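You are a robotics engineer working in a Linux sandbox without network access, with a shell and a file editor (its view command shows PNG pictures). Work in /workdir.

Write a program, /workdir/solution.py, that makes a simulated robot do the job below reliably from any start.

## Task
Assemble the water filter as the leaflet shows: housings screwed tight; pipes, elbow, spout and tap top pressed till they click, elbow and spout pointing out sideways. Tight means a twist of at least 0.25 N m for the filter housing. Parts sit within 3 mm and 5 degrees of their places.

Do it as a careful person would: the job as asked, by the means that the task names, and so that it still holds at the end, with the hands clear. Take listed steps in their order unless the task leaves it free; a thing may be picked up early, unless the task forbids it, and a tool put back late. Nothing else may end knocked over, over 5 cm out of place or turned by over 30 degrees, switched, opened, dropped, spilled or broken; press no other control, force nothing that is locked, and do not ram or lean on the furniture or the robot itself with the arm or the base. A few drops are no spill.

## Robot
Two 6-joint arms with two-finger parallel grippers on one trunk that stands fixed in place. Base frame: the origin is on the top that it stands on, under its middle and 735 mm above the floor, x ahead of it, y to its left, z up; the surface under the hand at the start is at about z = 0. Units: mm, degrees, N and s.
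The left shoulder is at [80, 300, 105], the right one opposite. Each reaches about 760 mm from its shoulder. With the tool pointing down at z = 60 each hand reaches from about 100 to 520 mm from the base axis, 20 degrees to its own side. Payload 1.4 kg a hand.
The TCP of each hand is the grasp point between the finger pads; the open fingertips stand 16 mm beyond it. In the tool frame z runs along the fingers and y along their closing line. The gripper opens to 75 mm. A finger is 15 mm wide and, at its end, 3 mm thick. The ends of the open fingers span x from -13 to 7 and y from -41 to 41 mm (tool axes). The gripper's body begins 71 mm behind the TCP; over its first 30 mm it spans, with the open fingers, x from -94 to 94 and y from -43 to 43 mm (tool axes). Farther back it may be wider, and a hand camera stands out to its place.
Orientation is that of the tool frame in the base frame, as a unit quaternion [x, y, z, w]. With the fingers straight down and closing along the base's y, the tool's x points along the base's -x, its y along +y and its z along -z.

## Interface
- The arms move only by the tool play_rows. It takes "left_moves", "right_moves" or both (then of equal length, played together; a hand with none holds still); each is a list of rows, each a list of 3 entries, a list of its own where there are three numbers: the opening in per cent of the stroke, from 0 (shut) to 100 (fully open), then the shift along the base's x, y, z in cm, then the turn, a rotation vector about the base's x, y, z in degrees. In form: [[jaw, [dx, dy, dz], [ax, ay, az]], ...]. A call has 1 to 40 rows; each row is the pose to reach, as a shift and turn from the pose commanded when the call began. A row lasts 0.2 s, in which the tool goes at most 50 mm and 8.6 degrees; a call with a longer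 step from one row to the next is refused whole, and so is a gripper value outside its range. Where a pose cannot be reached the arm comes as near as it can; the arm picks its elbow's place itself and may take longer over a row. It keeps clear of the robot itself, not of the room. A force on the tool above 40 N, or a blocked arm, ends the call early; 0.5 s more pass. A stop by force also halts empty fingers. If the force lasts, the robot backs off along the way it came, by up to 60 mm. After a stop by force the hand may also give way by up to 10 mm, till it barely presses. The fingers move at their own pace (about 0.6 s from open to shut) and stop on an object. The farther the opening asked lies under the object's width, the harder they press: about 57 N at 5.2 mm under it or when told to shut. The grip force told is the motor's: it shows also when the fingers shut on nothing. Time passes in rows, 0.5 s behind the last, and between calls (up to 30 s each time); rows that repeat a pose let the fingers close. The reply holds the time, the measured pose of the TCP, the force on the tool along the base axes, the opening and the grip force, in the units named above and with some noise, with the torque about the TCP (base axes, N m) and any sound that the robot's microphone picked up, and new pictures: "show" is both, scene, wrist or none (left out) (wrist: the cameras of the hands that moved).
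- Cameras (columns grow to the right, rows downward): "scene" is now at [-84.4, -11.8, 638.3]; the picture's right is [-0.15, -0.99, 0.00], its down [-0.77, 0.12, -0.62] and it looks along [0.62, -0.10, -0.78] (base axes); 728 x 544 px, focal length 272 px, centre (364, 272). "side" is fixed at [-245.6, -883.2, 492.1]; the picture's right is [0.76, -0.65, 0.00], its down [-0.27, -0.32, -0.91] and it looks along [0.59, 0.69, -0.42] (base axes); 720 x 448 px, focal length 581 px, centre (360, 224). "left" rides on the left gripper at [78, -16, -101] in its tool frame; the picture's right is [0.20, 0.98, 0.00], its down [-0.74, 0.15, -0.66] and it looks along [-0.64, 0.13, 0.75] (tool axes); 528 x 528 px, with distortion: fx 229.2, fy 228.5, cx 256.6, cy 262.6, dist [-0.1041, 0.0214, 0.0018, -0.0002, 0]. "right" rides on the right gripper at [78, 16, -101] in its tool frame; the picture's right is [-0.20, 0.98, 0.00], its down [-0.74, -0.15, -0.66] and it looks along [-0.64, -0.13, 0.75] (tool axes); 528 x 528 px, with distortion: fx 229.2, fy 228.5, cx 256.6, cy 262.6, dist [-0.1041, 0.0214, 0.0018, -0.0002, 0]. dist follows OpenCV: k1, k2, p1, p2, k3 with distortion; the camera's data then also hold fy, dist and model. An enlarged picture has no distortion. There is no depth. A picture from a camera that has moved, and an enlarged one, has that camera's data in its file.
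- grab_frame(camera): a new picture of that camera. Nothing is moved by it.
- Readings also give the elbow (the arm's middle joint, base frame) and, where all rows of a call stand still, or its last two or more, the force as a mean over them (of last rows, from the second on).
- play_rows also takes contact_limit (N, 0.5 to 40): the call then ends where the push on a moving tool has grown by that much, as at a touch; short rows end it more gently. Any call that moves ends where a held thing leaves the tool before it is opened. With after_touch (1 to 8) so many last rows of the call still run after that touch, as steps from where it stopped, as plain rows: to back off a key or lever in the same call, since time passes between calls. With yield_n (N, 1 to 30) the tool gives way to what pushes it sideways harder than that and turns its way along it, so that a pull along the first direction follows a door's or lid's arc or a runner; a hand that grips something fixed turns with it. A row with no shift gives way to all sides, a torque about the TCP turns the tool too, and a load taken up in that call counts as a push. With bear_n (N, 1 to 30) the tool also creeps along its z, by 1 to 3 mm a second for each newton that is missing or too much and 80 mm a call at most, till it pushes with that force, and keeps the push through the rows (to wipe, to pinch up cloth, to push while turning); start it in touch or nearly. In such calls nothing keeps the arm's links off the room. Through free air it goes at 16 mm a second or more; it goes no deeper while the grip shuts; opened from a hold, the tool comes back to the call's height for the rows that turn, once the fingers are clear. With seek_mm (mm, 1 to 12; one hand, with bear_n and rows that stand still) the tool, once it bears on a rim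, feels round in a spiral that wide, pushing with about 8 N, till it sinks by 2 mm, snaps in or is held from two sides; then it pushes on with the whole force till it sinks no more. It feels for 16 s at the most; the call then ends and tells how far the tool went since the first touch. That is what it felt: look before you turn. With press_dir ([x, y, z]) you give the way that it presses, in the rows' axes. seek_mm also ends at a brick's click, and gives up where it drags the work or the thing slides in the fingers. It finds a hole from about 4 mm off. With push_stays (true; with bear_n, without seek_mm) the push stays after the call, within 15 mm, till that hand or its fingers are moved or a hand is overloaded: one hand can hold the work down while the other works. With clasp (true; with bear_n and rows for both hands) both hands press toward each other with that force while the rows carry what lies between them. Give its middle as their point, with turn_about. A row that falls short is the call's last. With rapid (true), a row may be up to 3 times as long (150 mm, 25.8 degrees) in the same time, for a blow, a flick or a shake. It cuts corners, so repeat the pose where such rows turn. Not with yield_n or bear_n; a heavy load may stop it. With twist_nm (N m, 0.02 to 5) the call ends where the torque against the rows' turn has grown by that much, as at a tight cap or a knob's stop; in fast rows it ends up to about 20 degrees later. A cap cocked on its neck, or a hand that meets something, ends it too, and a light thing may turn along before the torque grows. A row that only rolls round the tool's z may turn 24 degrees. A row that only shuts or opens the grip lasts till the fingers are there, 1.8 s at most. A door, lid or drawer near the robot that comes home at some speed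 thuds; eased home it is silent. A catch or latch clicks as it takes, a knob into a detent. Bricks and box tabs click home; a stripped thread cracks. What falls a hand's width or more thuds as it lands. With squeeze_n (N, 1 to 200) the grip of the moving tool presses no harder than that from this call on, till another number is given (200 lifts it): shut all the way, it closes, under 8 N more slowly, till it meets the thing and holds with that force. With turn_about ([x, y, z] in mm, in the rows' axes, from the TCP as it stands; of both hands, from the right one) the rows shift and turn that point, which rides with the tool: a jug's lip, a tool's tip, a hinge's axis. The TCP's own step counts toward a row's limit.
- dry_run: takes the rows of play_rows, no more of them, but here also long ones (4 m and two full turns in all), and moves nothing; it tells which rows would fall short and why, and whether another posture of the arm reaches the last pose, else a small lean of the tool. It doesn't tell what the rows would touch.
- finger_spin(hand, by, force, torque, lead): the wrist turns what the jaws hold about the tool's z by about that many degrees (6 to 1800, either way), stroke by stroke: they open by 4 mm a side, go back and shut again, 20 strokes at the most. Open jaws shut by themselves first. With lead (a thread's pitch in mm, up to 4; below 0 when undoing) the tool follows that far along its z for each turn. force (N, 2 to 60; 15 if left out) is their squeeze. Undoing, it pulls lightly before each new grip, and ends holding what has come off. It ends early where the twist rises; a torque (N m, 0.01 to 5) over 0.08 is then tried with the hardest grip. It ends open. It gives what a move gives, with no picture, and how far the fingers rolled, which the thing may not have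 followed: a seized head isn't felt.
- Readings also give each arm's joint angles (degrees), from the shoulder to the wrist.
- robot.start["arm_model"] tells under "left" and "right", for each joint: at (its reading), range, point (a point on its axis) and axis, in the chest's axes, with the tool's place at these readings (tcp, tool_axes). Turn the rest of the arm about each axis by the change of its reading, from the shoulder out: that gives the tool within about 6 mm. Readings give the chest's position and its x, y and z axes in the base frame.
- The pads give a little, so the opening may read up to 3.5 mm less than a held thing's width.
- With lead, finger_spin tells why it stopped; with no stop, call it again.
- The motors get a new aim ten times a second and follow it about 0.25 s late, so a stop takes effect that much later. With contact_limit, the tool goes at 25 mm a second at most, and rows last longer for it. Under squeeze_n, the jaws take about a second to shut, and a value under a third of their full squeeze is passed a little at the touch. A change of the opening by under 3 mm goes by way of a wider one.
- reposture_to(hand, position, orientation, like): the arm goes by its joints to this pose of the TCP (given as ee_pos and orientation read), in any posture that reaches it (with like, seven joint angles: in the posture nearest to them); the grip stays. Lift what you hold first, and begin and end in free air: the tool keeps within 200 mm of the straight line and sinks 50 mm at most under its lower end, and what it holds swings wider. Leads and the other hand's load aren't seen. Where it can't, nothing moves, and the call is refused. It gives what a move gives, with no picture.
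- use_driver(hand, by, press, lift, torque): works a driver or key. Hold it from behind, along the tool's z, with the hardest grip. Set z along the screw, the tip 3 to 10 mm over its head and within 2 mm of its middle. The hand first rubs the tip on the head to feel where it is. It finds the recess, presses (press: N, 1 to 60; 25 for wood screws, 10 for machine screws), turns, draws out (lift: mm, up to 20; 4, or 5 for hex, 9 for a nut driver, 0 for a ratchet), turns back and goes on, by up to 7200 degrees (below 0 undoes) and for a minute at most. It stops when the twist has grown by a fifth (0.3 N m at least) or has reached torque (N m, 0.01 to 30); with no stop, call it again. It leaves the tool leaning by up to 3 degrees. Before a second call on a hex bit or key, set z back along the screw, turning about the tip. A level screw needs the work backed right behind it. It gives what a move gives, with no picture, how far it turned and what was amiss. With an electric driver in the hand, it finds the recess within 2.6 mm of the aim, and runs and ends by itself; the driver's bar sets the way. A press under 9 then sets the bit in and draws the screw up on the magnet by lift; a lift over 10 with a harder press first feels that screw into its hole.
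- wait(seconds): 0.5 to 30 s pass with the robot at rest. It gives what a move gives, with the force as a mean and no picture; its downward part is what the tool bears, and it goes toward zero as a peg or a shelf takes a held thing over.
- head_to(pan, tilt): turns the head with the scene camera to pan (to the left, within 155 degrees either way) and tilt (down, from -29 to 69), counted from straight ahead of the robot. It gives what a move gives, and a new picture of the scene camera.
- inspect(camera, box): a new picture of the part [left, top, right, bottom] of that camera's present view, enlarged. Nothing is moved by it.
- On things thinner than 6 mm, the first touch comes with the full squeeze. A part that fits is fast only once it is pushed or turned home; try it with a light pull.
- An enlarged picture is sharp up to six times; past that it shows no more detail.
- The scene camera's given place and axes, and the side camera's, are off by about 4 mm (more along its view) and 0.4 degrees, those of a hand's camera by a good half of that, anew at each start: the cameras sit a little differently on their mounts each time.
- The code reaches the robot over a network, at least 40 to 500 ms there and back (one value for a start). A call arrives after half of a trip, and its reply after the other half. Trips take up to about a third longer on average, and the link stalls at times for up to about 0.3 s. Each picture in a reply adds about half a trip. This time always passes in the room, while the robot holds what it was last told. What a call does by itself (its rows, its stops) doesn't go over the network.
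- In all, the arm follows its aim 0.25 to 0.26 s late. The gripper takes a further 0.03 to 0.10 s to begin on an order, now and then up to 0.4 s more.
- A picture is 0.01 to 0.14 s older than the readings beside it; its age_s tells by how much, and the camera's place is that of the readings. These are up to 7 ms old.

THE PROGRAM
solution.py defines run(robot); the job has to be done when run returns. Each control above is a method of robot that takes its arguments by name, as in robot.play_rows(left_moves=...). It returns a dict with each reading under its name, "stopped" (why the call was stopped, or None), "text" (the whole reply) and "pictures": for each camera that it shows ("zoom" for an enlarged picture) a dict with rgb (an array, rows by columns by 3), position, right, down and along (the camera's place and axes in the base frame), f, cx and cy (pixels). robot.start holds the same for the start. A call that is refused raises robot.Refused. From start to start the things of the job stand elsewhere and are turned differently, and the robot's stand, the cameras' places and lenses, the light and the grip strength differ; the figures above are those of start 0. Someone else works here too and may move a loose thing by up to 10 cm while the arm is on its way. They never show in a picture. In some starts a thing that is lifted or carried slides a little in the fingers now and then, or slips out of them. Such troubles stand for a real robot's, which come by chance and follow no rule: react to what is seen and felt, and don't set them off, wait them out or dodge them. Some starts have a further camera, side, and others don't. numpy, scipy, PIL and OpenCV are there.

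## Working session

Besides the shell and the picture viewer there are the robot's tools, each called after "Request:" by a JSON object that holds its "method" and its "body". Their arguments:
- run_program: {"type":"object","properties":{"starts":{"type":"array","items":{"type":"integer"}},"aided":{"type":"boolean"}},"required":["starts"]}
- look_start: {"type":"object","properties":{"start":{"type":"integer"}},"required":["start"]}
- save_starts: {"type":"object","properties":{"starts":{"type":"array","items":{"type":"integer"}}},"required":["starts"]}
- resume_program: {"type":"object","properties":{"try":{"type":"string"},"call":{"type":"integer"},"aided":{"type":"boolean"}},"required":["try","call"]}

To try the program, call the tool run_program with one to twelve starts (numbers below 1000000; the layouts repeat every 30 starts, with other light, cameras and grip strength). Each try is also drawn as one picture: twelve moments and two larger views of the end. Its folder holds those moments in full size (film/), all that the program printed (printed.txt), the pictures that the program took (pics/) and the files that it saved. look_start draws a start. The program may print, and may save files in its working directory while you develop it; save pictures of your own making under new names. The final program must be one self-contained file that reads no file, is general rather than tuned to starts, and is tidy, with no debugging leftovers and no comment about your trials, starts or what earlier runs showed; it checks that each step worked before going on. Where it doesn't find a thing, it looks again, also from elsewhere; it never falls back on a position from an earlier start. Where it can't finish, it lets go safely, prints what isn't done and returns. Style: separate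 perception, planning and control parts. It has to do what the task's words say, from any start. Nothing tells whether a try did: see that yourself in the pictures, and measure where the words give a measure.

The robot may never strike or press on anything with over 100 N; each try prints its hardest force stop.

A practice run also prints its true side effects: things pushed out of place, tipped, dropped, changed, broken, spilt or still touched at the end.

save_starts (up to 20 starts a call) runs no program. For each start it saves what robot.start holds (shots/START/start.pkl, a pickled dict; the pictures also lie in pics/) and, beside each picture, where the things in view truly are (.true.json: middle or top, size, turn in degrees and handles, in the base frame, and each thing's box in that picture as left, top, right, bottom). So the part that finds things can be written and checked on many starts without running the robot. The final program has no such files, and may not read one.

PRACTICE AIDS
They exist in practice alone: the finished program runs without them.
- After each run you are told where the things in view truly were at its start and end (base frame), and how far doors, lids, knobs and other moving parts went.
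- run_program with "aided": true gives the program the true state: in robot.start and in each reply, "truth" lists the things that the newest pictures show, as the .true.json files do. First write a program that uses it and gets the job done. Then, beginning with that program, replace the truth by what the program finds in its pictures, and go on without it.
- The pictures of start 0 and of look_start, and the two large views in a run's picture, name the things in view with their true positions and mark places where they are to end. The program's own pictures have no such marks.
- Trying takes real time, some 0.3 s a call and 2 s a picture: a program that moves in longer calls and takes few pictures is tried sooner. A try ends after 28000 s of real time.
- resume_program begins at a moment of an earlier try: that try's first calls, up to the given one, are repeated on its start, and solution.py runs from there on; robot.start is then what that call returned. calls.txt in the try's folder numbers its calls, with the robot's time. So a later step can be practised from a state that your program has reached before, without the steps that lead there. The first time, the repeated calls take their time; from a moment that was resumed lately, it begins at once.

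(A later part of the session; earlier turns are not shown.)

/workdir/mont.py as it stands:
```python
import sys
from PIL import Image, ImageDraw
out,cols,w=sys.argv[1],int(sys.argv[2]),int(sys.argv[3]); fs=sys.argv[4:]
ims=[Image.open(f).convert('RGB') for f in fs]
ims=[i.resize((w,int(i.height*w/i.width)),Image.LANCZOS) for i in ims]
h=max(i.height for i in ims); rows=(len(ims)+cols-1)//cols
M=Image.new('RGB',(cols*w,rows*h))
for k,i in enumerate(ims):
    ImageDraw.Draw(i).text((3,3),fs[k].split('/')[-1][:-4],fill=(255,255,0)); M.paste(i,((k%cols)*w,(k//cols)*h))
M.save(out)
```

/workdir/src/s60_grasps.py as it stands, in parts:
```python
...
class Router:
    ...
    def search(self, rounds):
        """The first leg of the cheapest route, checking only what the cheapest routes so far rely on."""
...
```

```bash
cd /workdir && cat src/s80_eyes.py src/s30_vision.py
```

```text
from s70_arm import *  #DEV

# ======================================================================================
# PERCEPTION AT WORK: takes the pictures and keeps the world and the calibration up to date.
# ======================================================================================

# How far a part may lie from where it is thought to be in the fingers: along and about the tool's axes.
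KNOWN_GRIP = ((0.6, 0.3, 0.6), (0.7, 1.5, 0.7))
FRESH_GRIP = ((2.0, 1.5, 2.0), (2.5, 4.0, 2.5))
SLIPPED_GRIP = ((5.0, 1.5, 5.0), (5.0, 8.0, 5.0))


def nudged_onto_edges(view, shape, T, screens, span):
    """A pose shifted across the line of sight, by up to span millimetres, to where its outline fits best."""
    middle = apply(T, shape.middle)
    while view.pixel_size(middle) < span / 22:
        view = view.halved()
    size = view.pixel_size(middle)
    steps = np.arange(-int(span / size) - 1, int(span / size) + 2)
    shifts = np.array(list(itertools.product(steps, steps)))
    scores = Outline(view, shape, T, screens).search(shifts, view.edge_maps(2)) - 0.05 * (norm(shifts) * size / span) ** 2
    turning = view.T[:3, :3] @ np.cross(EZ, np.r_[shifts[scores.argmax()] / view.f, 0.0])
    return small_moves(np.r_[0, 0, 0, turning / DEG], view.eye) @ T


def slipped_poses(view, kind, frame, grip):
    """The likeliest poses of a part that has swung or slid between the pads."""
    view = view.halved()
    maps, shifts = view.edge_maps(2), np.array(list(itertools.product((-3, 0, 3), range(-6, 7, 3))))
    tried = []
    for swing, x, z in itertools.product(np.arange(-96, 97, 12) * DEG, (-9.0, 0.0, 9.0), (-9.0, 0.0, 9.0)):
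        for spin in (0.0,) if kind.is_round else (-25 * DEG, 0.0, 25 * DEG):
            T = frame @ shift(x, 0.0, z + 8.0) @ turn(1, swing) @ shift(z=-8.0) @ grip @ turn(2, spin)
            outline = Outline(view, kind.shape, T, (), 7.0)
            tried.append((outline.search(shifts, maps).max() * min(1.0, outline.share / 0.4), T))
    tried.sort(key=lambda entry: -entry[0])
    return [nudged_onto_edges(view, kind.shape, T, (), 5.0) for _, T in tried[:4]]


class Eyes:
    def __init__(self, robot, arms, calibration):
        self.robot, self.arms, self.calibration = robot, arms, calibration
        self.world, self.white, self.head, self.correction = None, np.ones(3), None, np.eye(4)
        self.lenses = {hand: View(robot.start["pictures"][hand]) for hand in HANDS}
        self.lens_mounts = {hand: inverse(pose_from_reading(robot.start, hand)) @ self.lenses[hand].told for hand in HANDS}

    def arm_screens(self, hands=HANDS):
        return [arm_solid(hand, self.arms[hand].q) for hand in hands]

    def scene_view(self, picture):
        view = View(picture, self.white)
        view.T, view.screens = self.correction @ view.told, self.arm_screens()
        return view

    def scene_zoom(self, corners):
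        pixels = self.head.project(corners)
        low, high = pixels.min(0).clip(0, self.head.size - 40), pixels.max(0).clip(40, self.head.size)
        return self.scene_view(self.robot.inspect(camera="scene", box=[int(v) for v in (*low, *high)])["pictures"]["zoom"])

    def scene_tiles(self, board):
        """Enlarged views that cover the table."""
        tile = np.array(list(itertools.product((-150, 150), (-185, 185), (0, 50))))
        return [self.scene_zoom(tile + (board[0, 3] + x, board[1, 3] + y, 0)) for y in (470, 157, -157, -470) for x in (-125, 130)]

    def first_survey(self, tilt):
        """Turns the head to the board for good, and measures the board; returns views of the table."""
        board = rough_board(View(self.robot.head_to(pan=0.0, tilt=tilt)["pictures"]["scene"]))
        picture = self.robot.head_to(pan=math.degrees(math.atan2(board[1, 3], 640.0)), tilt=tilt)["pictures"]["scene"]
        self.white = white_balance(View(picture), board)
        self.head = self.scene_view(picture)
        tiles = self.scene_tiles(board)
        board, self.correction = measure_board(tiles, board)
        for view in tiles + [self.head]:
            view.T = self.correction @ view.told
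        self.world = World(board)
        return tiles

    def survey(self, tiles=None, on_base=False):
        """Looks the whole table over: finds the base, drops the parts that have gone, adds those that are missing."""
        world = self.world
        if tiles is None:
            self.head = self.scene_view(self.robot.grab_frame(camera="scene")["pictures"]["scene"])
            tiles = self.scene_tiles(world.board)
        if world.base is None or quality([Outline(v, BASE, world.base, world.screens(base=False)) for v in tiles], 3.0)[0] < 0.4:
            base = find_base(self.head, tiles, world)
            if base is None:
                raise Trouble("the base is not to be seen")
            world.set_base(base)
            self.calibration.loosen_base(2.0, 0.4)
        for part in world.loose():
            views = best_views(tiles, part.middle, part.kind.shape.reach, 1)
            screens = world.screens([part])
            if views and part.doubt != UNCLEAR and Outline(views[0], part.kind.shape, part.T, screens).share > 0.5:
                T = nudged_onto_edges(views[0], part.kind.shape, part.T, screens, 4.0)
                if quality([Outline(views[0], part.kind.shape, T, screens)], 2.0)[0] < FAINT * part.kind.sure:
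                    world.parts.remove(part)
        Finder(tiles, world).add_missing()
        if on_base:
            Finder(tiles, world, on_base).add_missing((world.base[:3, 3], 200.0))
        log("   tiles", [show("survey", v, [Outline(v, p.kind.shape, p.T, world.screens([p]), 6) for p in world.standing()]) for v in tiles][0])  #DEV
        log("survey", [f"{p.kind.name[:4]}{p.middle.round().astype(int).tolist()}{getattr(p, 'share', 0):.2f}".replace(" ", "") for p in world.loose()], "missing", [k.name for k in missing_parts(world)])  #DEV

    def wrist_view(self, arm, point=None, radius=0.0):
        """A picture from the hand: all of it, or enlarged round a point."""
        hand, lens = arm.hand, self.lenses[arm.hand]
        if point is None:
            reply = self.robot.grab_frame(camera=hand)
        else:
            lens.T = arm.camera_frame @ self.lens_mounts[hand]
            half = np.clip(radius / lens.pixel_size(point), 70.0, lens.size.min() / 2 - 1)
            centre = lens.project(point).clip(half, lens.size - half)
            reply = self.robot.inspect(camera=hand, box=[int(v) for v in (*(centre - half), *(centre + half))])
        if hand + "_ee_pos" in reply:
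            arm.note(reply)
        view = View(reply["pictures"][hand if point is None else "zoom"], self.white)
        self.calibration.move_on(hand, arm.q)
        self.place(view, arm)
        return view

    def place(self, view, arm):
        self.calibration.place_view(view, arm.hand, arm.posture)
        tool = arm.tool
        view.screens = [finger.moved(tool) for finger in finger_screens(round(arm.width))] + self.arm_screens([other(arm.hand)])

    def sight(self, arm, view, shape, T, screens, own_spread=None, start=None, least=0.35):
        """Fits a thing that is expected at T, and learns from it. Returns its pose, or None if it does not fit."""
        centred = pose(position=shape.middle)
        expected = T @ centred
        slopes, firmness = self.calibration.expect(arm.hand, arm.posture, expected[:3, 3], own_spread)
        doubt = math.sqrt(np.linalg.eigvalsh(np.linalg.inv(firmness)[:3, :3]).max())
        if start is None:
            start = nudged_onto_edges(view, shape, T, screens, np.clip(3.0 * doubt, 5.0, 45.0))
        outlines_at = lambda M: [Outline(view, shape, M @ inverse(centred), screens)]
        widths = (8.0, 5.0, 3.0, 2.0, 1.3, 1.0) if doubt > 4.0 else (4.0, 2.5, 1.5, 1.0)
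        seen, gained = fit_pose(start @ centred, outlines_at, expected, firmness, widths)
        share, surprise = quality(outlines_at(seen))[0], difference(seen, expected)
        log("   sight", share, "chi", round(surprise @ firmness @ surprise), surprise[:3], surprise[3:] / DEG, show(f"sight {share:.2f}", view, outlines_at(seen)))  #DEV
        if share < least or surprise @ firmness @ surprise > 60.0:
            return None
        before = view.T
        base_step = self.calibration.learn(slopes, firmness, surprise, gained)
        self.world.set_base(nudged(self.world.base @ pose(position=BASE.middle), base_step) @ pose(position=-BASE.middle))
        self.place(view, arm)
        return view.T @ inverse(before) @ seen @ inverse(centred)

    def sight_base(self, arm, view, more_screens=()):
        """Returns whether the base is seen, be it some way off where it was, as far as it is in view at all."""
        screens = self.world.screens(base=False) + list(more_screens)
        if Outline(view, BASE, self.world.base, screens).lengths().sum() < 60.0:
            return True
        if self.sight(arm, view, BASE, self.world.base, screens) is not None:
            return True
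        covariance = self.calibration.covariance.copy()
        self.calibration.loosen_base((10.0, 10.0, 1.0), (0.5, 0.5, 3.0))
        if self.sight(arm, view, BASE, self.world.base, screens, least=0.5) is not None:
            return True
        self.calibration.covariance = covariance
        return False

    def sight_fixture(self, arm, view, on_base, more_screens=()):
        """Returns whether the base is seen, or else the holders on the board."""
        if on_base:
            return self.sight_base(arm, view, more_screens)
        world = self.world
        screens = [part.screen() for part in world.standing()] + world.base_solids() + list(more_screens)
        seen = self.sight(arm, view, SOCKET_HOLDERS, world.board, screens, spread((2.5, 2.5, 1.0), (0.3, 0.3, 0.4)))
        world.holders = world.holders if seen is None else seen
        return seen is not None

    def sight_part(self, arm, part):
        """Looks at a loose part from close by. Returns how clearly it shows (1 and more is clear, 0 not at all),
        and its pose as the hand sees it; None if too much of it is hidden."""
        kind, world, socket = part.kind, self.world, self.world.socket_under(part)
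        view = self.wrist_view(arm, part.middle, 1.15 * kind.shape.reach + (24.0 if socket is None else 55.0))
        on_base, screens = world.over_base(part.middle), world.screens([part])
        if Outline(view, kind.shape, part.T, screens).share < 0.4:
            log("   hidden", show("hidden", view, [Outline(view, kind.shape, part.T, screens)]))  #DEV
            return None
        if socket is not None:
            local = inverse(world.fixture(on_base)) @ socket
            self.sight_fixture(arm, view, on_base)
            socket = world.fixture(on_base) @ local
        small = coarsened(view, 0.42)
        resting = Resting(small, kind, world, [part])
        if socket is None:
            T, share, evidence = resting.fit(nudged_onto_edges(small, kind.shape, part.T, screens, 12.0), 8.0, ((5.0, 3.0), (2.0, 1.0)))
        else:
            T, share, evidence = resting.socketed(socket, np.array([-15, 0, 15]))
        fits = Finder([small], world, on_base).candidates(kind, 2, (apply(part.T, search_shape(kind).middle), 22.0), [part])
        log("   look", "prior", share, evidence, [f[1:] for f in fits])  #DEV
        fits += [(T, share, evidence + 0.15 * abs(evidence) + 2.0)] * bool(share > FAINT * kind.sure)
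        if not fits:
            log("   not there", resting.shows_colour(part.T), show("not there", view, [Outline(view, kind.shape, part.T, screens)]))  #DEV
            return 0.1 * resting.shows_colour(part.T), part.T
        T, share, _ = fit = max(fits, key=lambda fit: fit[2])
        if world.socket_under(Part(kind, T)) is None:
            T = self.refined(arm, view, kind, resting.levelled(fit)[0], screens)
        else:  #DEV
            log("   socketed", show(f"socketed {share:.2f}", view, [Outline(view, kind.shape, T, screens)]))  #DEV
        return share / kind.sure, min(T @ kind.equals(SPINS * 3), key=lambda C: norm(difference(C, part.T)[3:]))

    def refined(self, arm, view, kind, T, screens):
        """A resting part's pose from the full picture; the level of the table tells about the arm too."""
        lowest = apply(T, kind.corners)[apply(T, kind.corners)[:, 2].argmin()]
        sunk = 0.7 if abs(lowest[2] - self.world.floor(lowest)) < 1.0 else 2.5
        tilt = 0.7 if sunk < 1.0 and kind.apart(kind.levelled(T), T)[1] < 1.0 * DEG else 5.0
        seen = self.sight(arm, view, kind.shape, T, screens, spread((8.0, 8.0, sunk), (tilt, tilt, 5.0)), T, FAINT * kind.sure)
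        return T if seen is None else seen

    def sight_held(self, arm, view, kind, grip, looseness):
        """Fits the part in the fingers. grip: its pose in the camera's frame as last known.
        Returns the new one (the same while other things hide the part), or None if the part is not there."""
        shape, frame, screens = kind.shape, arm.camera_frame, self.world.screens()
        pivot, T = inverse(grip) @ shift(z=8.0), frame @ grip
        outlines_at = lambda M: [Outline(view, shape, M @ inverse(pivot), screens)]
        if outlines_at(T @ pivot)[0].share < 0.4 * Outline(view, shape, T).share:
            return grip

        def fitted(start, expected, looseness, handicap):
            firmness = information(*looseness, frame[:3, :3])
            M = fit_pose(start @ pivot, outlines_at, expected @ pivot, firmness, (6.0, 4.0, 2.5, 1.5, 1.0))[0]
            return quality(outlines_at(M), max(1.5, 0.3 / view.pixel_size(M[:3, 3])))[0] - handicap, M @ inverse(pivot)

        fits = [fitted(start, T, looseness, 0.0) for start in (T, nudged_onto_edges(view, shape, T, (), 3.0 * max(looseness[0])))]
        if max(share for share, _ in fits) < 0.85 * kind.sure:
            fits += [fitted(start, T, SLIPPED_GRIP, 0.06) for start in (T, nudged_onto_edges(view, shape, T, (), 8.0))]
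        if max(share for share, _ in fits) < 0.75 * kind.sure:
            fits += [fitted(start, start, SLIPPED_GRIP, 0.12) for start in slipped_poses(view, kind, frame, grip)]
        if len(fits) > 2: log("   slipped?", [f[0] for f in fits])  #DEV
        share, seen = max(fits, key=lambda fit: fit[0])
        d = difference(inverse(frame) @ seen @ pivot, grip @ pivot); log("   held", share, d[:3], d[3:] / DEG, show(f"held {share:.2f}", view, [Outline(view, shape, seen, screens)]))  #DEV
        return inverse(frame) @ seen if share > 0.42 * kind.sure else None

    def sight_near(self, view, part, shift_mm, turn_deg, start=None, screens=()):
        """Fits a part close to where it is thought to be. Returns the share of its outline seen, and its pose."""
        shape, screens = part.kind.shape, self.world.screens([part]) + list(screens)
        centred = pose(position=shape.middle)
        outlines_at = lambda M: [Outline(view, shape, M @ inverse(centred), screens)]
        M = fit_pose((part.T if start is None else start) @ centred, outlines_at, part.T @ centred,
< truncated lines 240-259 >
...===================================================
# PERCEPTION, LOW LEVEL: pictures, their edges and colours, and fitting shapes to them.
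# ======================================================================================

BINS = 8


def ramp(value, low, high):
    return np.clip((value - low) / (high - low), 0.0, 1.0)


class View:
    """One picture with its camera. T (camera to world) may be replaced by a better estimate."""

    def __init__(self, picture, white=(1.0, 1.0, 1.0)):
        self.rgb = np.ascontiguousarray(picture["rgb"])
        u, _, vt = np.linalg.svd(np.stack([picture["right"], picture["down"], picture["along"]], 1))
        self.told = pose(u @ vt, picture["position"])
        self.T = self.told.copy()
        self.f = np.array([picture["f"], picture.get("fy", picture["f"])], float)
        self.centre = np.array([picture["cx"], picture["cy"]], float) - 0.5
        self.dist = np.asarray(picture.get("dist", np.zeros(5)), float)
        self.size = np.array(self.rgb.shape[1::-1])
        self.white = np.asarray(white, np.float32)
        self.screens, self.blur = [], 1.0
        self._made = {}

    @property
    def eye(self):
        return self.T[:3, 3]

    def halved(self):
        """The same view with half as many pixels each way."""
        half = copy.copy(self)
        half.size, half.f, half.centre, half._made = self.size // 2, self.f / 2, (self.centre - 0.5) / 2, {}
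        half.rgb = cv2.resize(self.rgb[:half.size[1] * 2, :half.size[0] * 2], tuple(half.size.tolist()),
                              interpolation=cv2.INTER_AREA)
        half.blur = 0.6
        return half

    def project(self, points):
        c = (points - self.T[:3, 3]) @ self.T[:3, :3]
        p = c[..., :2] / np.maximum(c[..., 2:], 1e-3)
        if self.dist.any():
            p = np.clip(p, -50.0, 50.0)
            k1, k2, p1, p2, _ = self.dist
            x, y = p[..., 0], p[..., 1]
            r2 = x * x + y * y
            scale = 1 + r2 * (k1 + k2 * r2)
            p = np.stack([x * scale + 2 * p1 * x * y + p2 * (r2 + 2 * x * x),
                          y * scale + 2 * p2 * x * y + p1 * (r2 + 2 * y * y)], -1)
        return p * self.f + self.centre

    def rays(self, pixels):
        p = (np.asarray(pixels, float).reshape(-1, 2) - self.centre) / self.f
        if self.dist.any():
            p = cv2.undistortPoints(p[:, None], np.eye(3), self.dist)[:, 0]
        return unit(np.c_[p, np.ones(len(p))]) @ self.T[:3, :3].T

    def on_plane(self, pixels, height):
        rays = self.rays(pixels)
        return self.eye + rays * ((height - self.eye[2]) / np.minimum(rays[:, 2], -1e-3))[:, None]

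    def pixel_size(self, point):
        """Millimetres per pixel at a point."""
        return max((point - self.eye) @ self.T[:3, 2], 20.0) / self.f[0]

    def table_scale(self):
        """Millimetres per pixel where the middle of the picture meets the table."""
        return min(self.pixel_size(self.on_plane(self.size / 2, 0.0)[0]), 1500.0 / self.f[0])

    def inside(self, pixels, border=2):
        return ((pixels > border) & (pixels < self.size - 1 - border)).all(-1)

    def hidden(self, points, screens=()):
        """Which points are behind the robot (self.screens) or behind further solids."""
        out = np.zeros(len(points), bool)
        for screen in list(self.screens) + list(screens):
            out |= screen.hide(points, self.eye)
        return out

    def covered(self, solids, grow=2):
        """The mask of the pixels in which solids appear."""
        mask = np.zeros(self.rgb.shape[:2], np.uint8)
        for hull in (hull for solid in solids for hull in solid.hulls()):
            if ((hull - self.eye) @ self.T[:3, 2]).min() > 5.0:
                cv2.fillConvexPoly(mask, cv2.convexHull(self.project(hull).clip(-9e3, 9e3).round().astype(np.int32)), 1)
        return cv2.dilate(mask, np.ones((2 * grow + 1,) * 2, np.uint8)) > 0

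    def made(self, key, make):
        if key not in self._made:
            self._made[key] = make()
        return self._made[key]

    def release(self, name):
        self._made = {key: value for key, value in self._made.items() if key[0] != name}

    def colours(self):
        return self.made("colours", lambda: cv2.GaussianBlur(self.rgb.astype(np.float32), (0, 0), self.blur) / self.white)

    def gradients(self):
        def make():
            colours = self.colours()
            scale = 0.125 / math.sqrt(3) / (cv2.blur(colours, (7, 7)) + 14.0)
            vivid = (2.0 * np.eye(3) - 1.0 / 3.0).astype(np.float32)
            return tuple(cv2.transform(cv2.Sobel(colours, cv2.CV_32F, dx, 1 - dx) * scale, vivid) for dx in (1, 0))
        return self.made("gradients", make)

    def tint(self, tint):
        return tint_likeness(self.colours(), tint)

    def edge_maps(self, spread):
        """For each direction of the normal, how strong an edge lies within spread pixels."""
        def crests():
            gx, gy = self.gradients()
            xx, yy, xy = (cv2.GaussianBlur(cv2.transform(p, np.ones((1, 3), np.float32)), (0, 0), 1.0)
                          for p in (gx * gx, gy * gy, gx * gy))
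            size, twice = cv2.cartToPolar(xx - yy, 2 * xy)
            strength = np.sqrt(size)
            nx, ny = cv2.polarToCart(np.full_like(twice, 1.5), twice / 2)
            x, y = np.meshgrid(*(np.arange(n, dtype=np.float32) for n in self.size))
            beside = np.maximum(*(cv2.remap(strength, x + s * nx, y + s * ny, cv2.INTER_LINEAR) for s in (1, -1)))
            return np.where(strength >= beside, saturate(strength), 0.0).astype(np.float32), twice

        def make():
            strength, twice = crests()
            disc = cv2.getStructuringElement(cv2.MORPH_ELLIPSE, (2 * spread + 1,) * 2)
            maps = np.empty((BINS,) + strength.shape, np.uint8)
            for k in range(BINS):
                match = strength * ramp(np.cos(twice - np.float32(2 * math.pi * k / BINS)), 0.55, 0.88)
                maps[k] = cv2.blur(cv2.dilate((255 * match).astype(np.uint8), disc), (spread + 1 | 1,) * 2)
            return maps
        return self.made(("edges", spread), make)


def saturate(strength):
    """Edge contrast (log brightness per pixel) as a share from 0 to 1."""
    square = np.maximum(strength - 0.004, 0.0) ** 2
    return square / (square + 0.016 ** 2)


def tint_likeness(colours, tint):
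    """How well white-balanced colours (..., 3) suit a tint, from 0 to 1."""
    r, g, b = (colours[..., k] + 4.0 for k in range(3))
    if tint == RED:
        return ramp(r / np.maximum(g, b), 1.45, 2.0) * ramp(g / b, 1.75, 1.4)
    if tint == GREEN:
        return ramp(g / np.maximum(r, b), 1.15, 1.45)
    if tint == BLUE:
        return ramp(b / r, 1.35, 1.9) * ramp(b / g, 1.1, 1.3)
    if tint == ORANGE:
        return ramp(r / g, 1.35, 1.6) * ramp(g / b, 1.4, 1.8)
    if tint in (ANY, CHROME):
        return np.ones_like(r)
    neutral = ramp(r / b, 1.42, 1.22) * ramp(b / r, 1.6, 1.3) * ramp(g / np.maximum(r, b), 1.25, 1.1)
    if tint == WHITE:
        return neutral * ramp(g, 35.0, 70.0)
    if tint == BLACK:
        return neutral * ramp(g, 95.0, 60.0)
    return neutral


def sample(image, pixels):
    pixels = pixels.astype(np.float32)
    return cv2.remap(image, pixels[..., 0], pixels[..., 1], cv2.INTER_LINEAR, borderMode=cv2.BORDER_REPLICATE)


class Outline:
    """The visible edge points of a shape in a view; with screens None, also those hidden or out of the picture."""

    def __init__(self, view, shape, T, screens=(), spacing=5.0):
        size = view.pixel_size(apply(T, shape.middle))
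        step = 2.0 ** (round(2 * math.log2(np.clip(spacing * size, 0.7, 8.0))) / 2)
        local, tangents, outward, tints, bounds = shape.outline(apply(inverse(T), view.eye), step)
        points, R = apply(T, local), T[:3, :3]
        around = view.project(points[:, None] + 0.1 * np.r_[np.zeros((1, 3)), np.eye(3)])
        pixels, slopes = around[:, 0], (around[:, 1:] - around[:, :1]) / 0.1
        along = np.einsum("nk,nkj->nj", tangents @ R.T, slopes)
        normals = unit(np.c_[along[:, 1], -along[:, 0]])
        pull = np.einsum("nkj,nj->nk", slopes, normals)
        flip = np.where(np.sum(pull * (outward @ R.T), 1) < 0, -1.0, 1.0)[:, None]
        weights = np.clip(norm(along) * size, 0.15, 1.0)
        keep = (points - view.eye) @ view.T[:3, 2] > 10.0
        if screens is not None:
            keep &= view.inside(pixels)
            keep[keep] = ~view.hidden(points[keep] + 1.5 * unit(view.eye - points[keep]), screens)
        self.view, self.size, self.step = view, size, step
        self.share = weights[keep].sum() / max(weights.sum(), 1e-6)
        self.local, self.points, self.pixels = local[keep], points[keep], pixels[keep]
        self.normals, self.pull = (normals * flip)[keep], (pull * flip)[keep]
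        shaded = (tints == WHITE) & (norm(points - view.eye) < 140.0)
        self.tints, self.bounds, self.weights = np.where(shaded, NEUTRAL, tints)[keep], bounds[keep], weights[keep]

    def __len__(self):
        return len(self.pixels)

    def edges(self, span):
        """Edge crests along each normal within span pixels: offsets and how far they can be trusted."""
        shiny = (self.tints == CHROME) & self.bounds
        beyond = 3 + round(2.5 / self.size) if shiny.any() else 0
        steps, count = np.arange(-span - 1, span + 2 + beyond), 2 * span + 1
        pixels = self.pixels[:, None] + steps[:, None] * self.normals[:, None]
        gx, gy = (sample(g, pixels) for g in self.view.gradients())
        nx, ny = (self.normals[:, k, None, None].astype(np.float32) for k in (0, 1))
        across, along = norm(gx * nx + gy * ny), norm(gx * ny - gy * nx)
        before, here, after = (across[:, k:k + count] for k in range(3))
        crest = (here > before) & (here >= after)
        offsets = steps[1:count + 1] + crest * (after - before) / np.maximum(2 * (2 * here - before - after), 1e-9)
        trust = crest * saturate(here) * ramp(along[:, 1:count + 1] / (here + 1e-9), 0.9, 0.4)
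        if beyond:
            # Chrome is full of mirrored edges: its true border has a calm background beside it.
            unrest = np.max([across[shiny, k:k + count] for k in range(4, beyond + 3)], 0)
            trust[shiny] *= 0.15 + 0.85 * ramp(unrest / (here[shiny] + 0.01), 1.1, 0.45)
        tints = set(self.tints.tolist()) - {ANY, CHROME}
        if tints:
            colours = sample(self.view.colours(), pixels[:, 1:count + 1] - 2.0 * self.normals[:, None])
            for tint in tints:
                rows = self.tints == tint
                trust[rows] *= 0.15 + 0.85 * tint_likeness(colours[rows], tint)
        return offsets, trust

    def support(self, slack=1.5):
        """For each point, how well an edge of the picture runs through it."""
        if not len(self):
            return np.zeros(0)
        offsets, trust = self.edges(int(2 * slack) + 1)
        return (trust * np.exp(-0.5 * (offsets / slack) ** 2)).max(1)

    def lengths(self):
        """The length (mm) that each point stands for; inner edges count for less."""
        return self.weights * np.where(self.bounds, 1.0, 0.6) * self.step

    def rate(self, support):
        """From the support of each point (..., n) to a share. The weakest third of the outline, by place
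        or by direction, counts extra, so that a mere pair of straight lines does not pass for a part."""
        lengths, offsets = self.lengths(), self.pixels - self.pixels.mean(0)
        axis = np.linalg.eigh(offsets.T @ offsets)[1][:, 1]
        along = offsets @ axis
        place = np.minimum(3 * (along - along.min()) / (np.ptp(along) + 1e-6), 2).astype(int)
        way = np.round(np.arctan2(self.normals @ axis, self.normals @ (-axis[1], axis[0])) / math.pi * 3).astype(int) % 3
        groups = np.c_[np.ones(len(self)), np.eye(3)[place], np.eye(3)[way]] * lengths[:, None]
        groups = groups[:, groups.sum(0) > 0.07 * lengths.sum()]
        shares = support @ (groups / (groups.sum(0) + 0.5)).astype(np.float32)
        return (0.6 * shares[..., 0] + 0.4 * shares.min(-1)) * lengths.sum() / (lengths.sum() + 8.0)

    def tally(self, slack=1.5):
        """The length (mm) of the outline that lies on edges, and its whole visible length."""
        if len(self) < 4:
            return np.zeros(2)
        return np.array([self.rate(self.support(slack)), 1.0]) * self.lengths().sum()

    def search(self, shifts, maps):
        """The score on a view's edge maps for each shift (pixels) of the whole outline."""
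        if len(self) < 4:
            return np.zeros(len(shifts))
        bins = np.round(np.arctan2(self.normals[:, 1], self.normals[:, 0]) / math.pi * BINS).astype(np.int32) % BINS
        width, height = self.view.size
        x, y = (np.round(self.pixels[:, k]).astype(np.int32) + np.round(shifts[:, k, None]).astype(np.int32)
                for k in (0, 1))
        found = maps.reshape(-1)[(bins * height + y.clip(0, height - 1)) * width + x.clip(0, width - 1)]
        found[(x < 0) | (x >= width) | (y < 0) | (y >= height)] = 60
        return self.rate(found) / 255


def information(shift_mm, turn_deg, axes=np.eye(3)):
    """Inverse covariance of a pose step from standard deviations along and about the given axes."""
    out = np.zeros((6, 6))
    out[:3, :3] = axes @ np.diag(np.broadcast_to(shift_mm, 3).astype(float) ** -2) @ axes.T
    out[3:, 3:] = axes @ np.diag((np.broadcast_to(turn_deg, 3) * DEG) ** -2) @ axes.T
    return out


def fit_pose(T, outlines_at, expected, firmness, widths=(6.0, 3.0, 1.5, 1.0)):
    """Moves the pose T till the outlines that it gives lie on edges, held toward the expected pose.
    Returns the pose and the information that the pictures gave."""
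    gained = np.zeros((6, 6))
    for width in widths:
        terms = []
        for outline in outlines_at(T):
            if len(outline) > 3:
                slopes = np.c_[outline.pull, np.cross(outline.points - T[:3, 3], outline.pull)]
                terms.append((slopes, outline.weights) + outline.edges(int(2.5 * width) + 2))
        if not terms:
            break
        slopes, weights, offsets, trust = (np.concatenate(v) for v in zip(*terms))
        rows, columns = np.nonzero(trust > 0.02)
        offsets, trust = offsets[rows, columns], trust[rows, columns]
        step, away = np.zeros(6), difference(T, expected)
        for sigma in width * np.array([1.0, 1.0, 0.8, 0.8, 0.65, 0.65]):
            belief = trust * np.exp(-0.5 * ((offsets - (slopes @ step)[rows]) / sigma) ** 2)
            total = np.bincount(rows, belief, len(slopes))
            aim = np.bincount(rows, belief * offsets, len(slopes)) / (total + 1e-9)
            weighted = slopes.T * (weights * total / (total + 0.15) / (2.0 * sigma) ** 2)
            gained = weighted @ slopes
            step = np.linalg.solve(gained + firmness, weighted @ aim - firmness @ away)
        T = nudged(T, step)
    return T, gained
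```

```bash
cd /workdir && sed -n 132,146p runs/016_start7/calls.txt | cut -c1-160; cat src/devlog.py; cat build.py; sed -n 236,260p src/s80_eyes.py
```

```text
132 167.2 s dry_run
133 167.4 s dry_run
134 167.5 s dry_run
135 167.7 s dry_run
136 167.8 s dry_run
137 167.9 s dry_run
138 168.1 s dry_run
139 168.2 s dry_run
140 168.3 s dry_run
141 168.4 s dry_run
142 168.7 s dry_run
143 168.8 s dry_run
144 168.9 s dry_run
145 169.1 s dry_run
146 169.3 s dry_run
import numpy as np, cv2, time, os, pickle, resource
from PIL import Image
_F=[None,0,None]
def fmt(a):
    if isinstance(a,np.ndarray): return '['+' '.join(f'{v:.2f}' if abs(v)<10 else f'{v:.1f}' for v in a.ravel())+']'
    if isinstance(a,(float,np.floating)): return f'{a:.2f}'
    if isinstance(a,(list,tuple)): return '('+' '.join(fmt(x) for x in a)+')'
    return str(a)
def log(*a):
    if _F[0] is None: _F[0]=open('log.txt','w')
    print(*[fmt(x) for x in a],file=_F[0],flush=True)
def show(name,view,outlines):
    _F[1]+=1
    im=view.rgb.copy()
    for o in outlines:
        k=view.f[0]/o.view.f[0]
        for p,v in zip(o.pixels,o.support()):
            cv2.circle(im,tuple(np.round(((p+.5)*k-.5)*8).astype(int).tolist()),7,(0,255,0) if v>.4 else (255,0,255),-1,cv2.LINE_AA,3)
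    cv2.putText(im,f'{_F[1]} {name}',(3,16),0,.55,(255,255,0),2)
    os.makedirs('dbg',exist_ok=True); Image.fromarray(im).save(f'dbg/{_F[1]:03d}.jpg',quality=85)
    return f'#{_F[1]}'
class Tap:
    def __init__(self,robot,calls=0):
        self._r=robot; self.calls=calls; self.start=robot.start; self.Refused=robot.Refused; self.time=0.; self.deadline=1e9; self.truth=None; _F[2]=self
    def __getattr__(self,name):
        f=getattr(self._r,name)
        def call(**kw):
            if self.time>self.deadline and name=='inspect': raise TimeoutError()
            self.calls+=1
            r=f(**kw); self.time=r.get('time',self.time); self.truth=r.get('truth')
            if name not in('inspect','grab_frame','head_to'):
                extra=[l[:230] for l in r['text'].split('\n') if l.strip() and not l.startswith(('left_','right_','chest','head ','time','left joints allow','right joints allow','stops so far'))]
                if extra: log('   TEXT',self.calls,extra)
            return r
        return call
def now():
    t=_F[2]
    return f'[call {t.calls} t {t.time:.0f} cpu {time.process_time():.0f} mem {resource.getrusage(0).ru_maxrss//1024}]' if t else ''
def _named(g):
    out={}
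    for k,v in g.items():
        if isinstance(v,type) and v.__module__==g['View'].__module__ or type(v).__name__ in('Kind','Shape','Block','Rods','Obstacles') or k=='PARKED': out[k]=v
    return out
def checkpoint(job,g):
    if _F[2] is None: return
    ids={id(v):k for k,v in _named(g).items()}; ids[id(_F[2])]='robot'
    class P(pickle.Pickler):
        def persistent_id(s,o): return ids.get(id(o),'none' if type(o) is dict and o is getattr(job.eyes.head,'_made',None) else None)
    os.makedirs('ck',exist_ok=True)
    with open(f'ck/{_F[2].calls}.pkl','wb') as f: P(f).dump(job)
def restore(path,g,robot):
    names=_named(g); names['robot']=robot; names['none']={}
    class U(pickle.Unpickler):
        def persistent_load(s,k): return names[k]
    return U(open(path,'rb')).load()
"""python3 build.py dev|final : writes solution.py"""
import sys,glob,re
dev=sys.argv[1]=='dev'; out=[]
for f in sorted(glob.glob('/workdir/src/s[0-9]*.py')):
    lines=open(f).read().split('\n')
    lines=[l for l in lines if not re.match(r'from s\d+_\w+ import \*',l)]
    if dev: lines=[("import sys; sys.path.insert(0,'/workdir/src'); "+l) if l.startswith('from devlog') else l for l in lines]
    else: lines=[l for l in lines if not l.rstrip().endswith('#DEV')]
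    out.append('\n'.join(lines).strip('\n'))
text='\n\n\n'.join(out)+'\n'
if dev:
    text="import os\nfor _k in ('OMP','OPENBLAS'): os.environ[_k+'_NUM_THREADS']='1'\n"+text+"cv2.setNumThreads(1)\n"
    for extra in sys.argv[2:]: text+='\n'+open(extra).read()
compile(text,'solution.py','exec'); open('/workdir/solution.py','w').write(text); print(len(text.split('\n')),'lines')
        shape, screens = part.kind.shape, self.world.screens([part]) + list(screens)
        centred = pose(position=shape.middle)
        outlines_at = lambda M: [Outline(view, shape, M @ inverse(centred), screens)]
        M = fit_pose((part.T if start is None else start) @ centred, outlines_at, part.T @ centred,
                     information(shift_mm, turn_deg), (5.0, 3.0, 2.0, 1.3, 1.0))[0]
        return quality(outlines_at(M))[0], M @ inverse(centred)

    def sits_well(self, arm, part):
        """Whether a part that has been let go is seen in its place, and the pose in which it is seen best, if any."""
        kind = part.kind
        view = self.wrist_view(arm, part.middle, max(kind.shape.reach + 15.0, 75.0))
        self.sight_base(arm, view)
        home_share, home = self.sight_near(view, part, (kind.play, kind.play, 0.6), (0.6, 0.6, 1.5))
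        share, seen = max((self.sight_near(view, part, 4.0, 4.0, lifted(part.T, rise * EZ)) for rise in (0.0, 4.0, 9.0, kind.entry)),
                          key=lambda fit: fit[0])
        zs, zT = self.sight_near(view, part, (0.3, 0.3, 4.0), (0.3, 0.3, 3.0), seen)  #DEV
        off = lambda T: np.r_[self.world.base[:3, :3].T @ (apply(T, kind.shape.middle) - part.middle), kind.apart(T, part.T)[1] / DEG]  #DEV
        log("  SITS", kind.name[:5], home_share, off(home), "free", share, off(seen), "z", zs, off(zT)[2:], show("home", view, [Outline(view, kind.shape, home, self.world.screens([part]))]))  #DEV
        distance, angle = kind.apart(home, part.T)
        well = home_share > max(0.6 * kind.sure, share - 0.08) and distance < 1.7 + 1.4 * kind.play and angle < 4.0 * DEG
        return well, seen if share > FAINT * kind.sure else None
```

```bash
cd /workdir && sed -n 266,282p runs/016_start7/calls.txt | cut -c1-120; grep -n "" runs/016_start7/calls.txt | head -3
```

```text
266 315.8 s inspect
267 323.0 s play_rows
268 323.1 s inspect
269 325.7 s play_rows
270 327.9 s play_rows
271 328.1 s inspect
272 330.8 s play_rows
273 332.0 s play_rows
274 333.2 s play_rows
275 334.3 s play_rows
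276 335.3 s play_rows
277 337.6 s play_rows
278 337.7 s inspect
279 341.1 s play_rows
280 342.4 s play_rows
281 343.6 s play_rows
282 344.6 s play_rows
1:1 3.8 s play_rows
2:2 4.7 s reposture_to
3:3 9.3 s play_rows
```

```bash
cd /workdir && cat > solution.py <<'EOF'
import numpy as np
def brief(r):
    return [l[:330] for l in r['text'].split('\n') if l.strip() and not l.startswith(('left_','right_','chest','head ','time','left joints allow','right joints allow','stops so far'))]
def run(robot):
    p0=np.array(robot.start['right_ee_pos']); t=robot.start['time']
    def go(label,rows,**k):
        nonlocal t
        r=robot.play_rows(right_moves=rows,**k)
        print(label,'dt %.1f'%(r['time']-t),(np.array(r['right_ee_pos'])-p0).round(1),r['right_wrist_force'],brief(r)); t=r['time']; return r
    row=lambda x,y,z:[0,[x/10,y/10,z/10],[0,0,0]]
    r=go('seek',[row(0,0,0)]*2,bear_n=6,seek_mm=4,press_dir=[0,0,-1])
    hole=np.array(r['right_ee_pos'])
    for dx,dy,n in((3,0,6),(0,3,3),(-2.5,-2.5,6)):
        p=np.array(r['right_ee_pos'])
        r=robot.reposture_to(hand='right',position=r['right_ee_pos'],orientation=r['right_orientation'])
        r=go(' up',[row(0,0,8),row(0,0,16),row(0,0,22)])
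        d=hole-np.array(r['right_ee_pos'])+(dx,dy,0); d[:2]+=np.sign(d[:2])*2
        r=go(' aside',[row(d[0],d[1],0)]*2)
        r=go('seek %s'%n,[row(0,0,0)]*2,bear_n=n,seek_mm=5,press_dir=[0,0,-1])
EOF
```

```text
(no output)
```

Request:
{"method": "resume_program", "body": {"try": "016_start7", "call": 272}}

```text
start 7: the program ran to its end; ended at 395 s after 13 calls; force stops 0; side effects: wf board is still touched; wf inlet is still touched; picture: runs/017_start7/film.png
truly, at the start (base frame, mm): filter base middle [276.0, 14.0, 40.0], turned 2.0 degrees; red seal ring middle [270.0, -123.0, 23.0], turned -90.0 degrees; white sediment cartridge middle [151.0, 129.0, 18.0], turned -87.0 degrees; grey top guide middle [194.0, 358.0, 12.0], turned -119.0 degrees; red seal ring middle [270.0, -208.0, 23.0], turned -90.0 degrees; black carbon cartridge middle [289.0, 127.0, 62.0], turned -55.0 degrees; grey top guide middle [416.0, 388.0, 24.0], turned 60.0 degrees; red seal ring middle [270.0, -293.0, 23.0], turned -90.0 degrees; orange resin cartridge middle [514.0, 507.0, 62.0], turned -2.0 degrees; grey top guide middle [542.0, 383.0, 24.0], turned 26.0 degrees; chrome trim ring middle [150.0, -362.0, 6.0], turned 24.0 degrees; filter housing middle [411.0, 541.0, 72.0], turned 14.0 degrees; filter housing middle [425.0, 311.0, 72.0], turned 168.0 degrees; filter housing middle [285.0, 586.0, 60.0], turned -55.0 degrees; blue link pipe middle [427.0, -318.0, 30.0], turned 170.0 degrees; blue link pipe middle [498.0, -109.0, 30.0], turned 80.0 degrees
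truly, at the end (base frame, mm): filter base middle [276.0, 14.0, 40.0], turned 2.0 degrees; red seal ring middle [270.0, -123.0, 23.0], turned -90.0 degrees; white sediment cartridge middle [151.0, 129.0, 18.0], turned -87.0 degrees; grey top guide middle [194.0, 358.0, 12.0], turned -119.0 degrees; red seal ring middle [270.0, -208.0, 23.0], turned -90.0 degrees; black carbon cartridge middle [289.0, 127.0, 62.0], turned -55.0 degrees; grey top guide middle [416.0, 388.0, 24.0], turned 60.0 degrees; red seal ring middle [270.0, -293.0, 23.0], turned -90.0 degrees; orange resin cartridge middle [514.0, 507.0, 62.0], turned -2.0 degrees; grey top guide middle [542.0, 383.0, 24.0], turned 26.0 degrees; chrome trim ring middle [150.0, -362.0, 6.0], turned 24.0 degrees; filter housing middle [411.0, 541.0, 72.0], turned 14.0 degrees; filter housing middle [425.0, 311.0, 72.0], turned 168.0 degrees; filter housing middle [285.0, 586.0, 60.0], turned -55.0 degrees; blue link pipe middle [209.0, -32.0, 62.0], turned -178.0 degrees; blue link pipe middle [498.0, -109.0, 30.0], turned 80.0 degrees
seek dt 19.8 [ -1.8   2.4 -13.1] [-1.2, -0.9, 7.2] ['the right tool went since the first touch: [-2.2, 1.2, -0.8]']
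 up dt 2.1 [-3.8  0.6  4.3] [-0.2, -0.6, -4.5] []
 aside dt 1.0 [1.3 3.8 4.3] [-2.2, -1.6, -1.5] []
seek 6 dt 4.9 [ 14.8   8.6 -10.5] [-1.0, -0.6, 0.1] ['the right tool went since the first touch: [5.4, 2.0, -9.8]', 'stopped in row 2 (right hand): it sank and bears again, or is held from two sides; the commanded pose is now the measured one']
 up dt 2.1 [13.   7.4  5.5] [0.8, -0.8, -3.8] []
 aside dt 1.1 [ 2.2  5.1 15.9] [2.7, -0.1, 0.6] []
seek 3 dt 12.9 [  0.4   0.1 -10.8] [-1.1, -0.5, 0.1] ['the right tool went since the first touch: [0.0, -4.4, -10.5]', 'stopped in row 2 (right hand): it sank and bears again, or is held from two sides; the commanded pose is now the measured one']
 up dt 2.1 [-2.1 -1.2  6.5] [0.2, 0.2, -4.0] []
 aside dt 1.1 [-3.5  2.   8.6] [1.6, -1.4, -3.0] []
seek 6 dt 16.6 [-1.9 -7.3 -2.8] [4.0, -2.1, 10.8] ['the right tool went since the first touch: [-2.3, -11.6, -0.7]']
```

```bash
cd /workdir && cat > exp/st2.py <<'EOF'
import re,sys,glob,collections
pat=sys.argv[1]
st=collections.defaultdict(list); tm=collections.defaultdict(list)
for f in sorted(glob.glob(f'/workdir/runs/{pat}_start*/log.txt')):
    kind=None; cur=None; t0=None
    for l in open(f):
        if l.startswith(('STEP','END')):
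            t=float(re.search(r' t (\d+)',l)[1])
            if t0 is not None: tm[kind].append(int(t-t0))
            t0=t
            if l.startswith('STEP'): kind=l.split('[')[0].split(None,2)[2].strip()
        if l.startswith('  onward'): cur=[]; st[kind].append(cur)
        if l.startswith('  entered') and cur is not None: cur.append(1)
        if 'does not go in' in l and cur is not None: cur.append(50)
for k,v in st.items(): print(k,'tries',[sum(c) for c in v if c]); print('     time',tm[k])
EOF
python3 exp/st2.py 015
```

```text
seal ring tries [1, 1, 1, 1, 1, 1, 2, 1, 2, 1, 1, 1, 1, 3, 1, 1, 1, 1, 1, 1, 1, 1, 1, 1, 1, 1, 1, 1, 1, 2, 1, 3, 3, 1, 1, 1]
     time [103, 32, 33, 63, 42, 68, 170, 46, 103, 98, 32, 32, 95, 51, 74, 117, 33, 39, 114, 39, 45, 56, 29, 69, 31, 34, 31, 104, 31, 45, 96, 52, 62, 120, 40, 39]
white sediment cartridge tries [1, 1, 1, 1, 1, 1, 1, 1, 1, 1, 1, 1]
     time [77, 34, 82, 35, 36, 42, 44, 32, 33, 87, 78, 93]
black carbon cartridge tries [1, 1, 1, 1, 1, 1, 1, 1, 1, 1, 1, 1]
     time [30, 36, 40, 32, 32, 64, 32, 30, 56, 29, 33, 41]
orange resin cartridge tries [3, 1, 1, 1, 1, 1, 1, 1, 1, 1, 1, 1]
     time [49, 35, 38, 32, 34, 30, 86, 29, 30, 48, 36, 42]
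top guide tries [1, 3, 1, 1, 1, 1, 1, 1, 1, 1, 1, 1, 1, 1, 1, 1, 1, 5, 1, 1, 1, 1, 4, 1, 1, 1, 1, 1, 1, 1, 1, 1, 1]
     time [75, 66, 72, 29, 29, 69, 281, 51, 38, 80, 30, 305, 28, 28, 33, 30, 37, 46, 141, 51, 231, 37, 25, 192, 65, 283, 176, 31, 32, 268, 41, 34, 67, 37, 68, 38]
housing tries [1, 1, 1, 1, 1, 1, 1, 1, 1, 1, 1, 1, 1, 1, 1, 1, 1, 1, 1, 1, 1, 1, 5, 1, 1, 1, 57, 1, 1, 1, 1, 1, 1, 1, 1, 1, 1]
     time [248, 194, 184, 189, 177, 187, 303, 250, 278, 183, 171, 281, 173, 180, 207, 188, 184, 208, 204, 222, 269, 180, 208, 531, 207, 279, 456, 172, 176, 192, 190, 200, 210, 217, 214, 226]
link pipe tries [1, 1, 3, 1, 1, 2, 1, 57, 1, 1, 1, 1, 1, 1, 1, 1, 2, 3, 1, 1, 1, 1, 1]
     time [40, 37, 152, 305, 40, 43, 84, 345, 35, 238, 44, 128, 47, 48, 30, 32, 51, 53, 57, 31, 47, 47, 46, 50]
elbow tries [1, 1, 6, 1, 1, 1, 1, 1, 1, 1, 1, 3, 1, 1, 1, 1, 1, 1, 1, 1, 1, 2, 2, 1, 1, 1, 1, 1, 1, 1]
     time [544, 345, 119, 403, 422, 531, 227, 90, 322, 191, 479, 90]
trim ring tries [2, 1, 1, 1, 57, 57, 1, 57, 57, 6, 1, 1, 1]
     time [46, 30, 217, 205, 41, 34, 307, 35, 333, 113, 97, 44]
spout tries [1, 1, 57, 1, 1, 1, 1, 1, 2, 1, 1, 1, 1, 57, 3, 4, 1]
     time [315, 138, 63, 38, 81, 341, 95, 256, 155, 139]
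tap top tries [1, 1, 3, 1, 1, 1, 57, 1, 57, 1, 1, 1]
     time [56, 43, 116, 52, 42, 61, 147, 253, 63, 58]
```

```bash
cd /workdir && d=runs/016_start7/dbg; e=runs/016_start1/dbg; f=runs/016_start6/dbg; g=runs/016_start15/dbg; python3 mont.py v/m.png 3 600 $d/114.jpg $d/115.jpg $e/145.jpg $e/153.jpg $f/126.jpg $e/054.jpg $e/055.jpg $g/101.jpg $g/108.jpg
```

```text
(no output)
```

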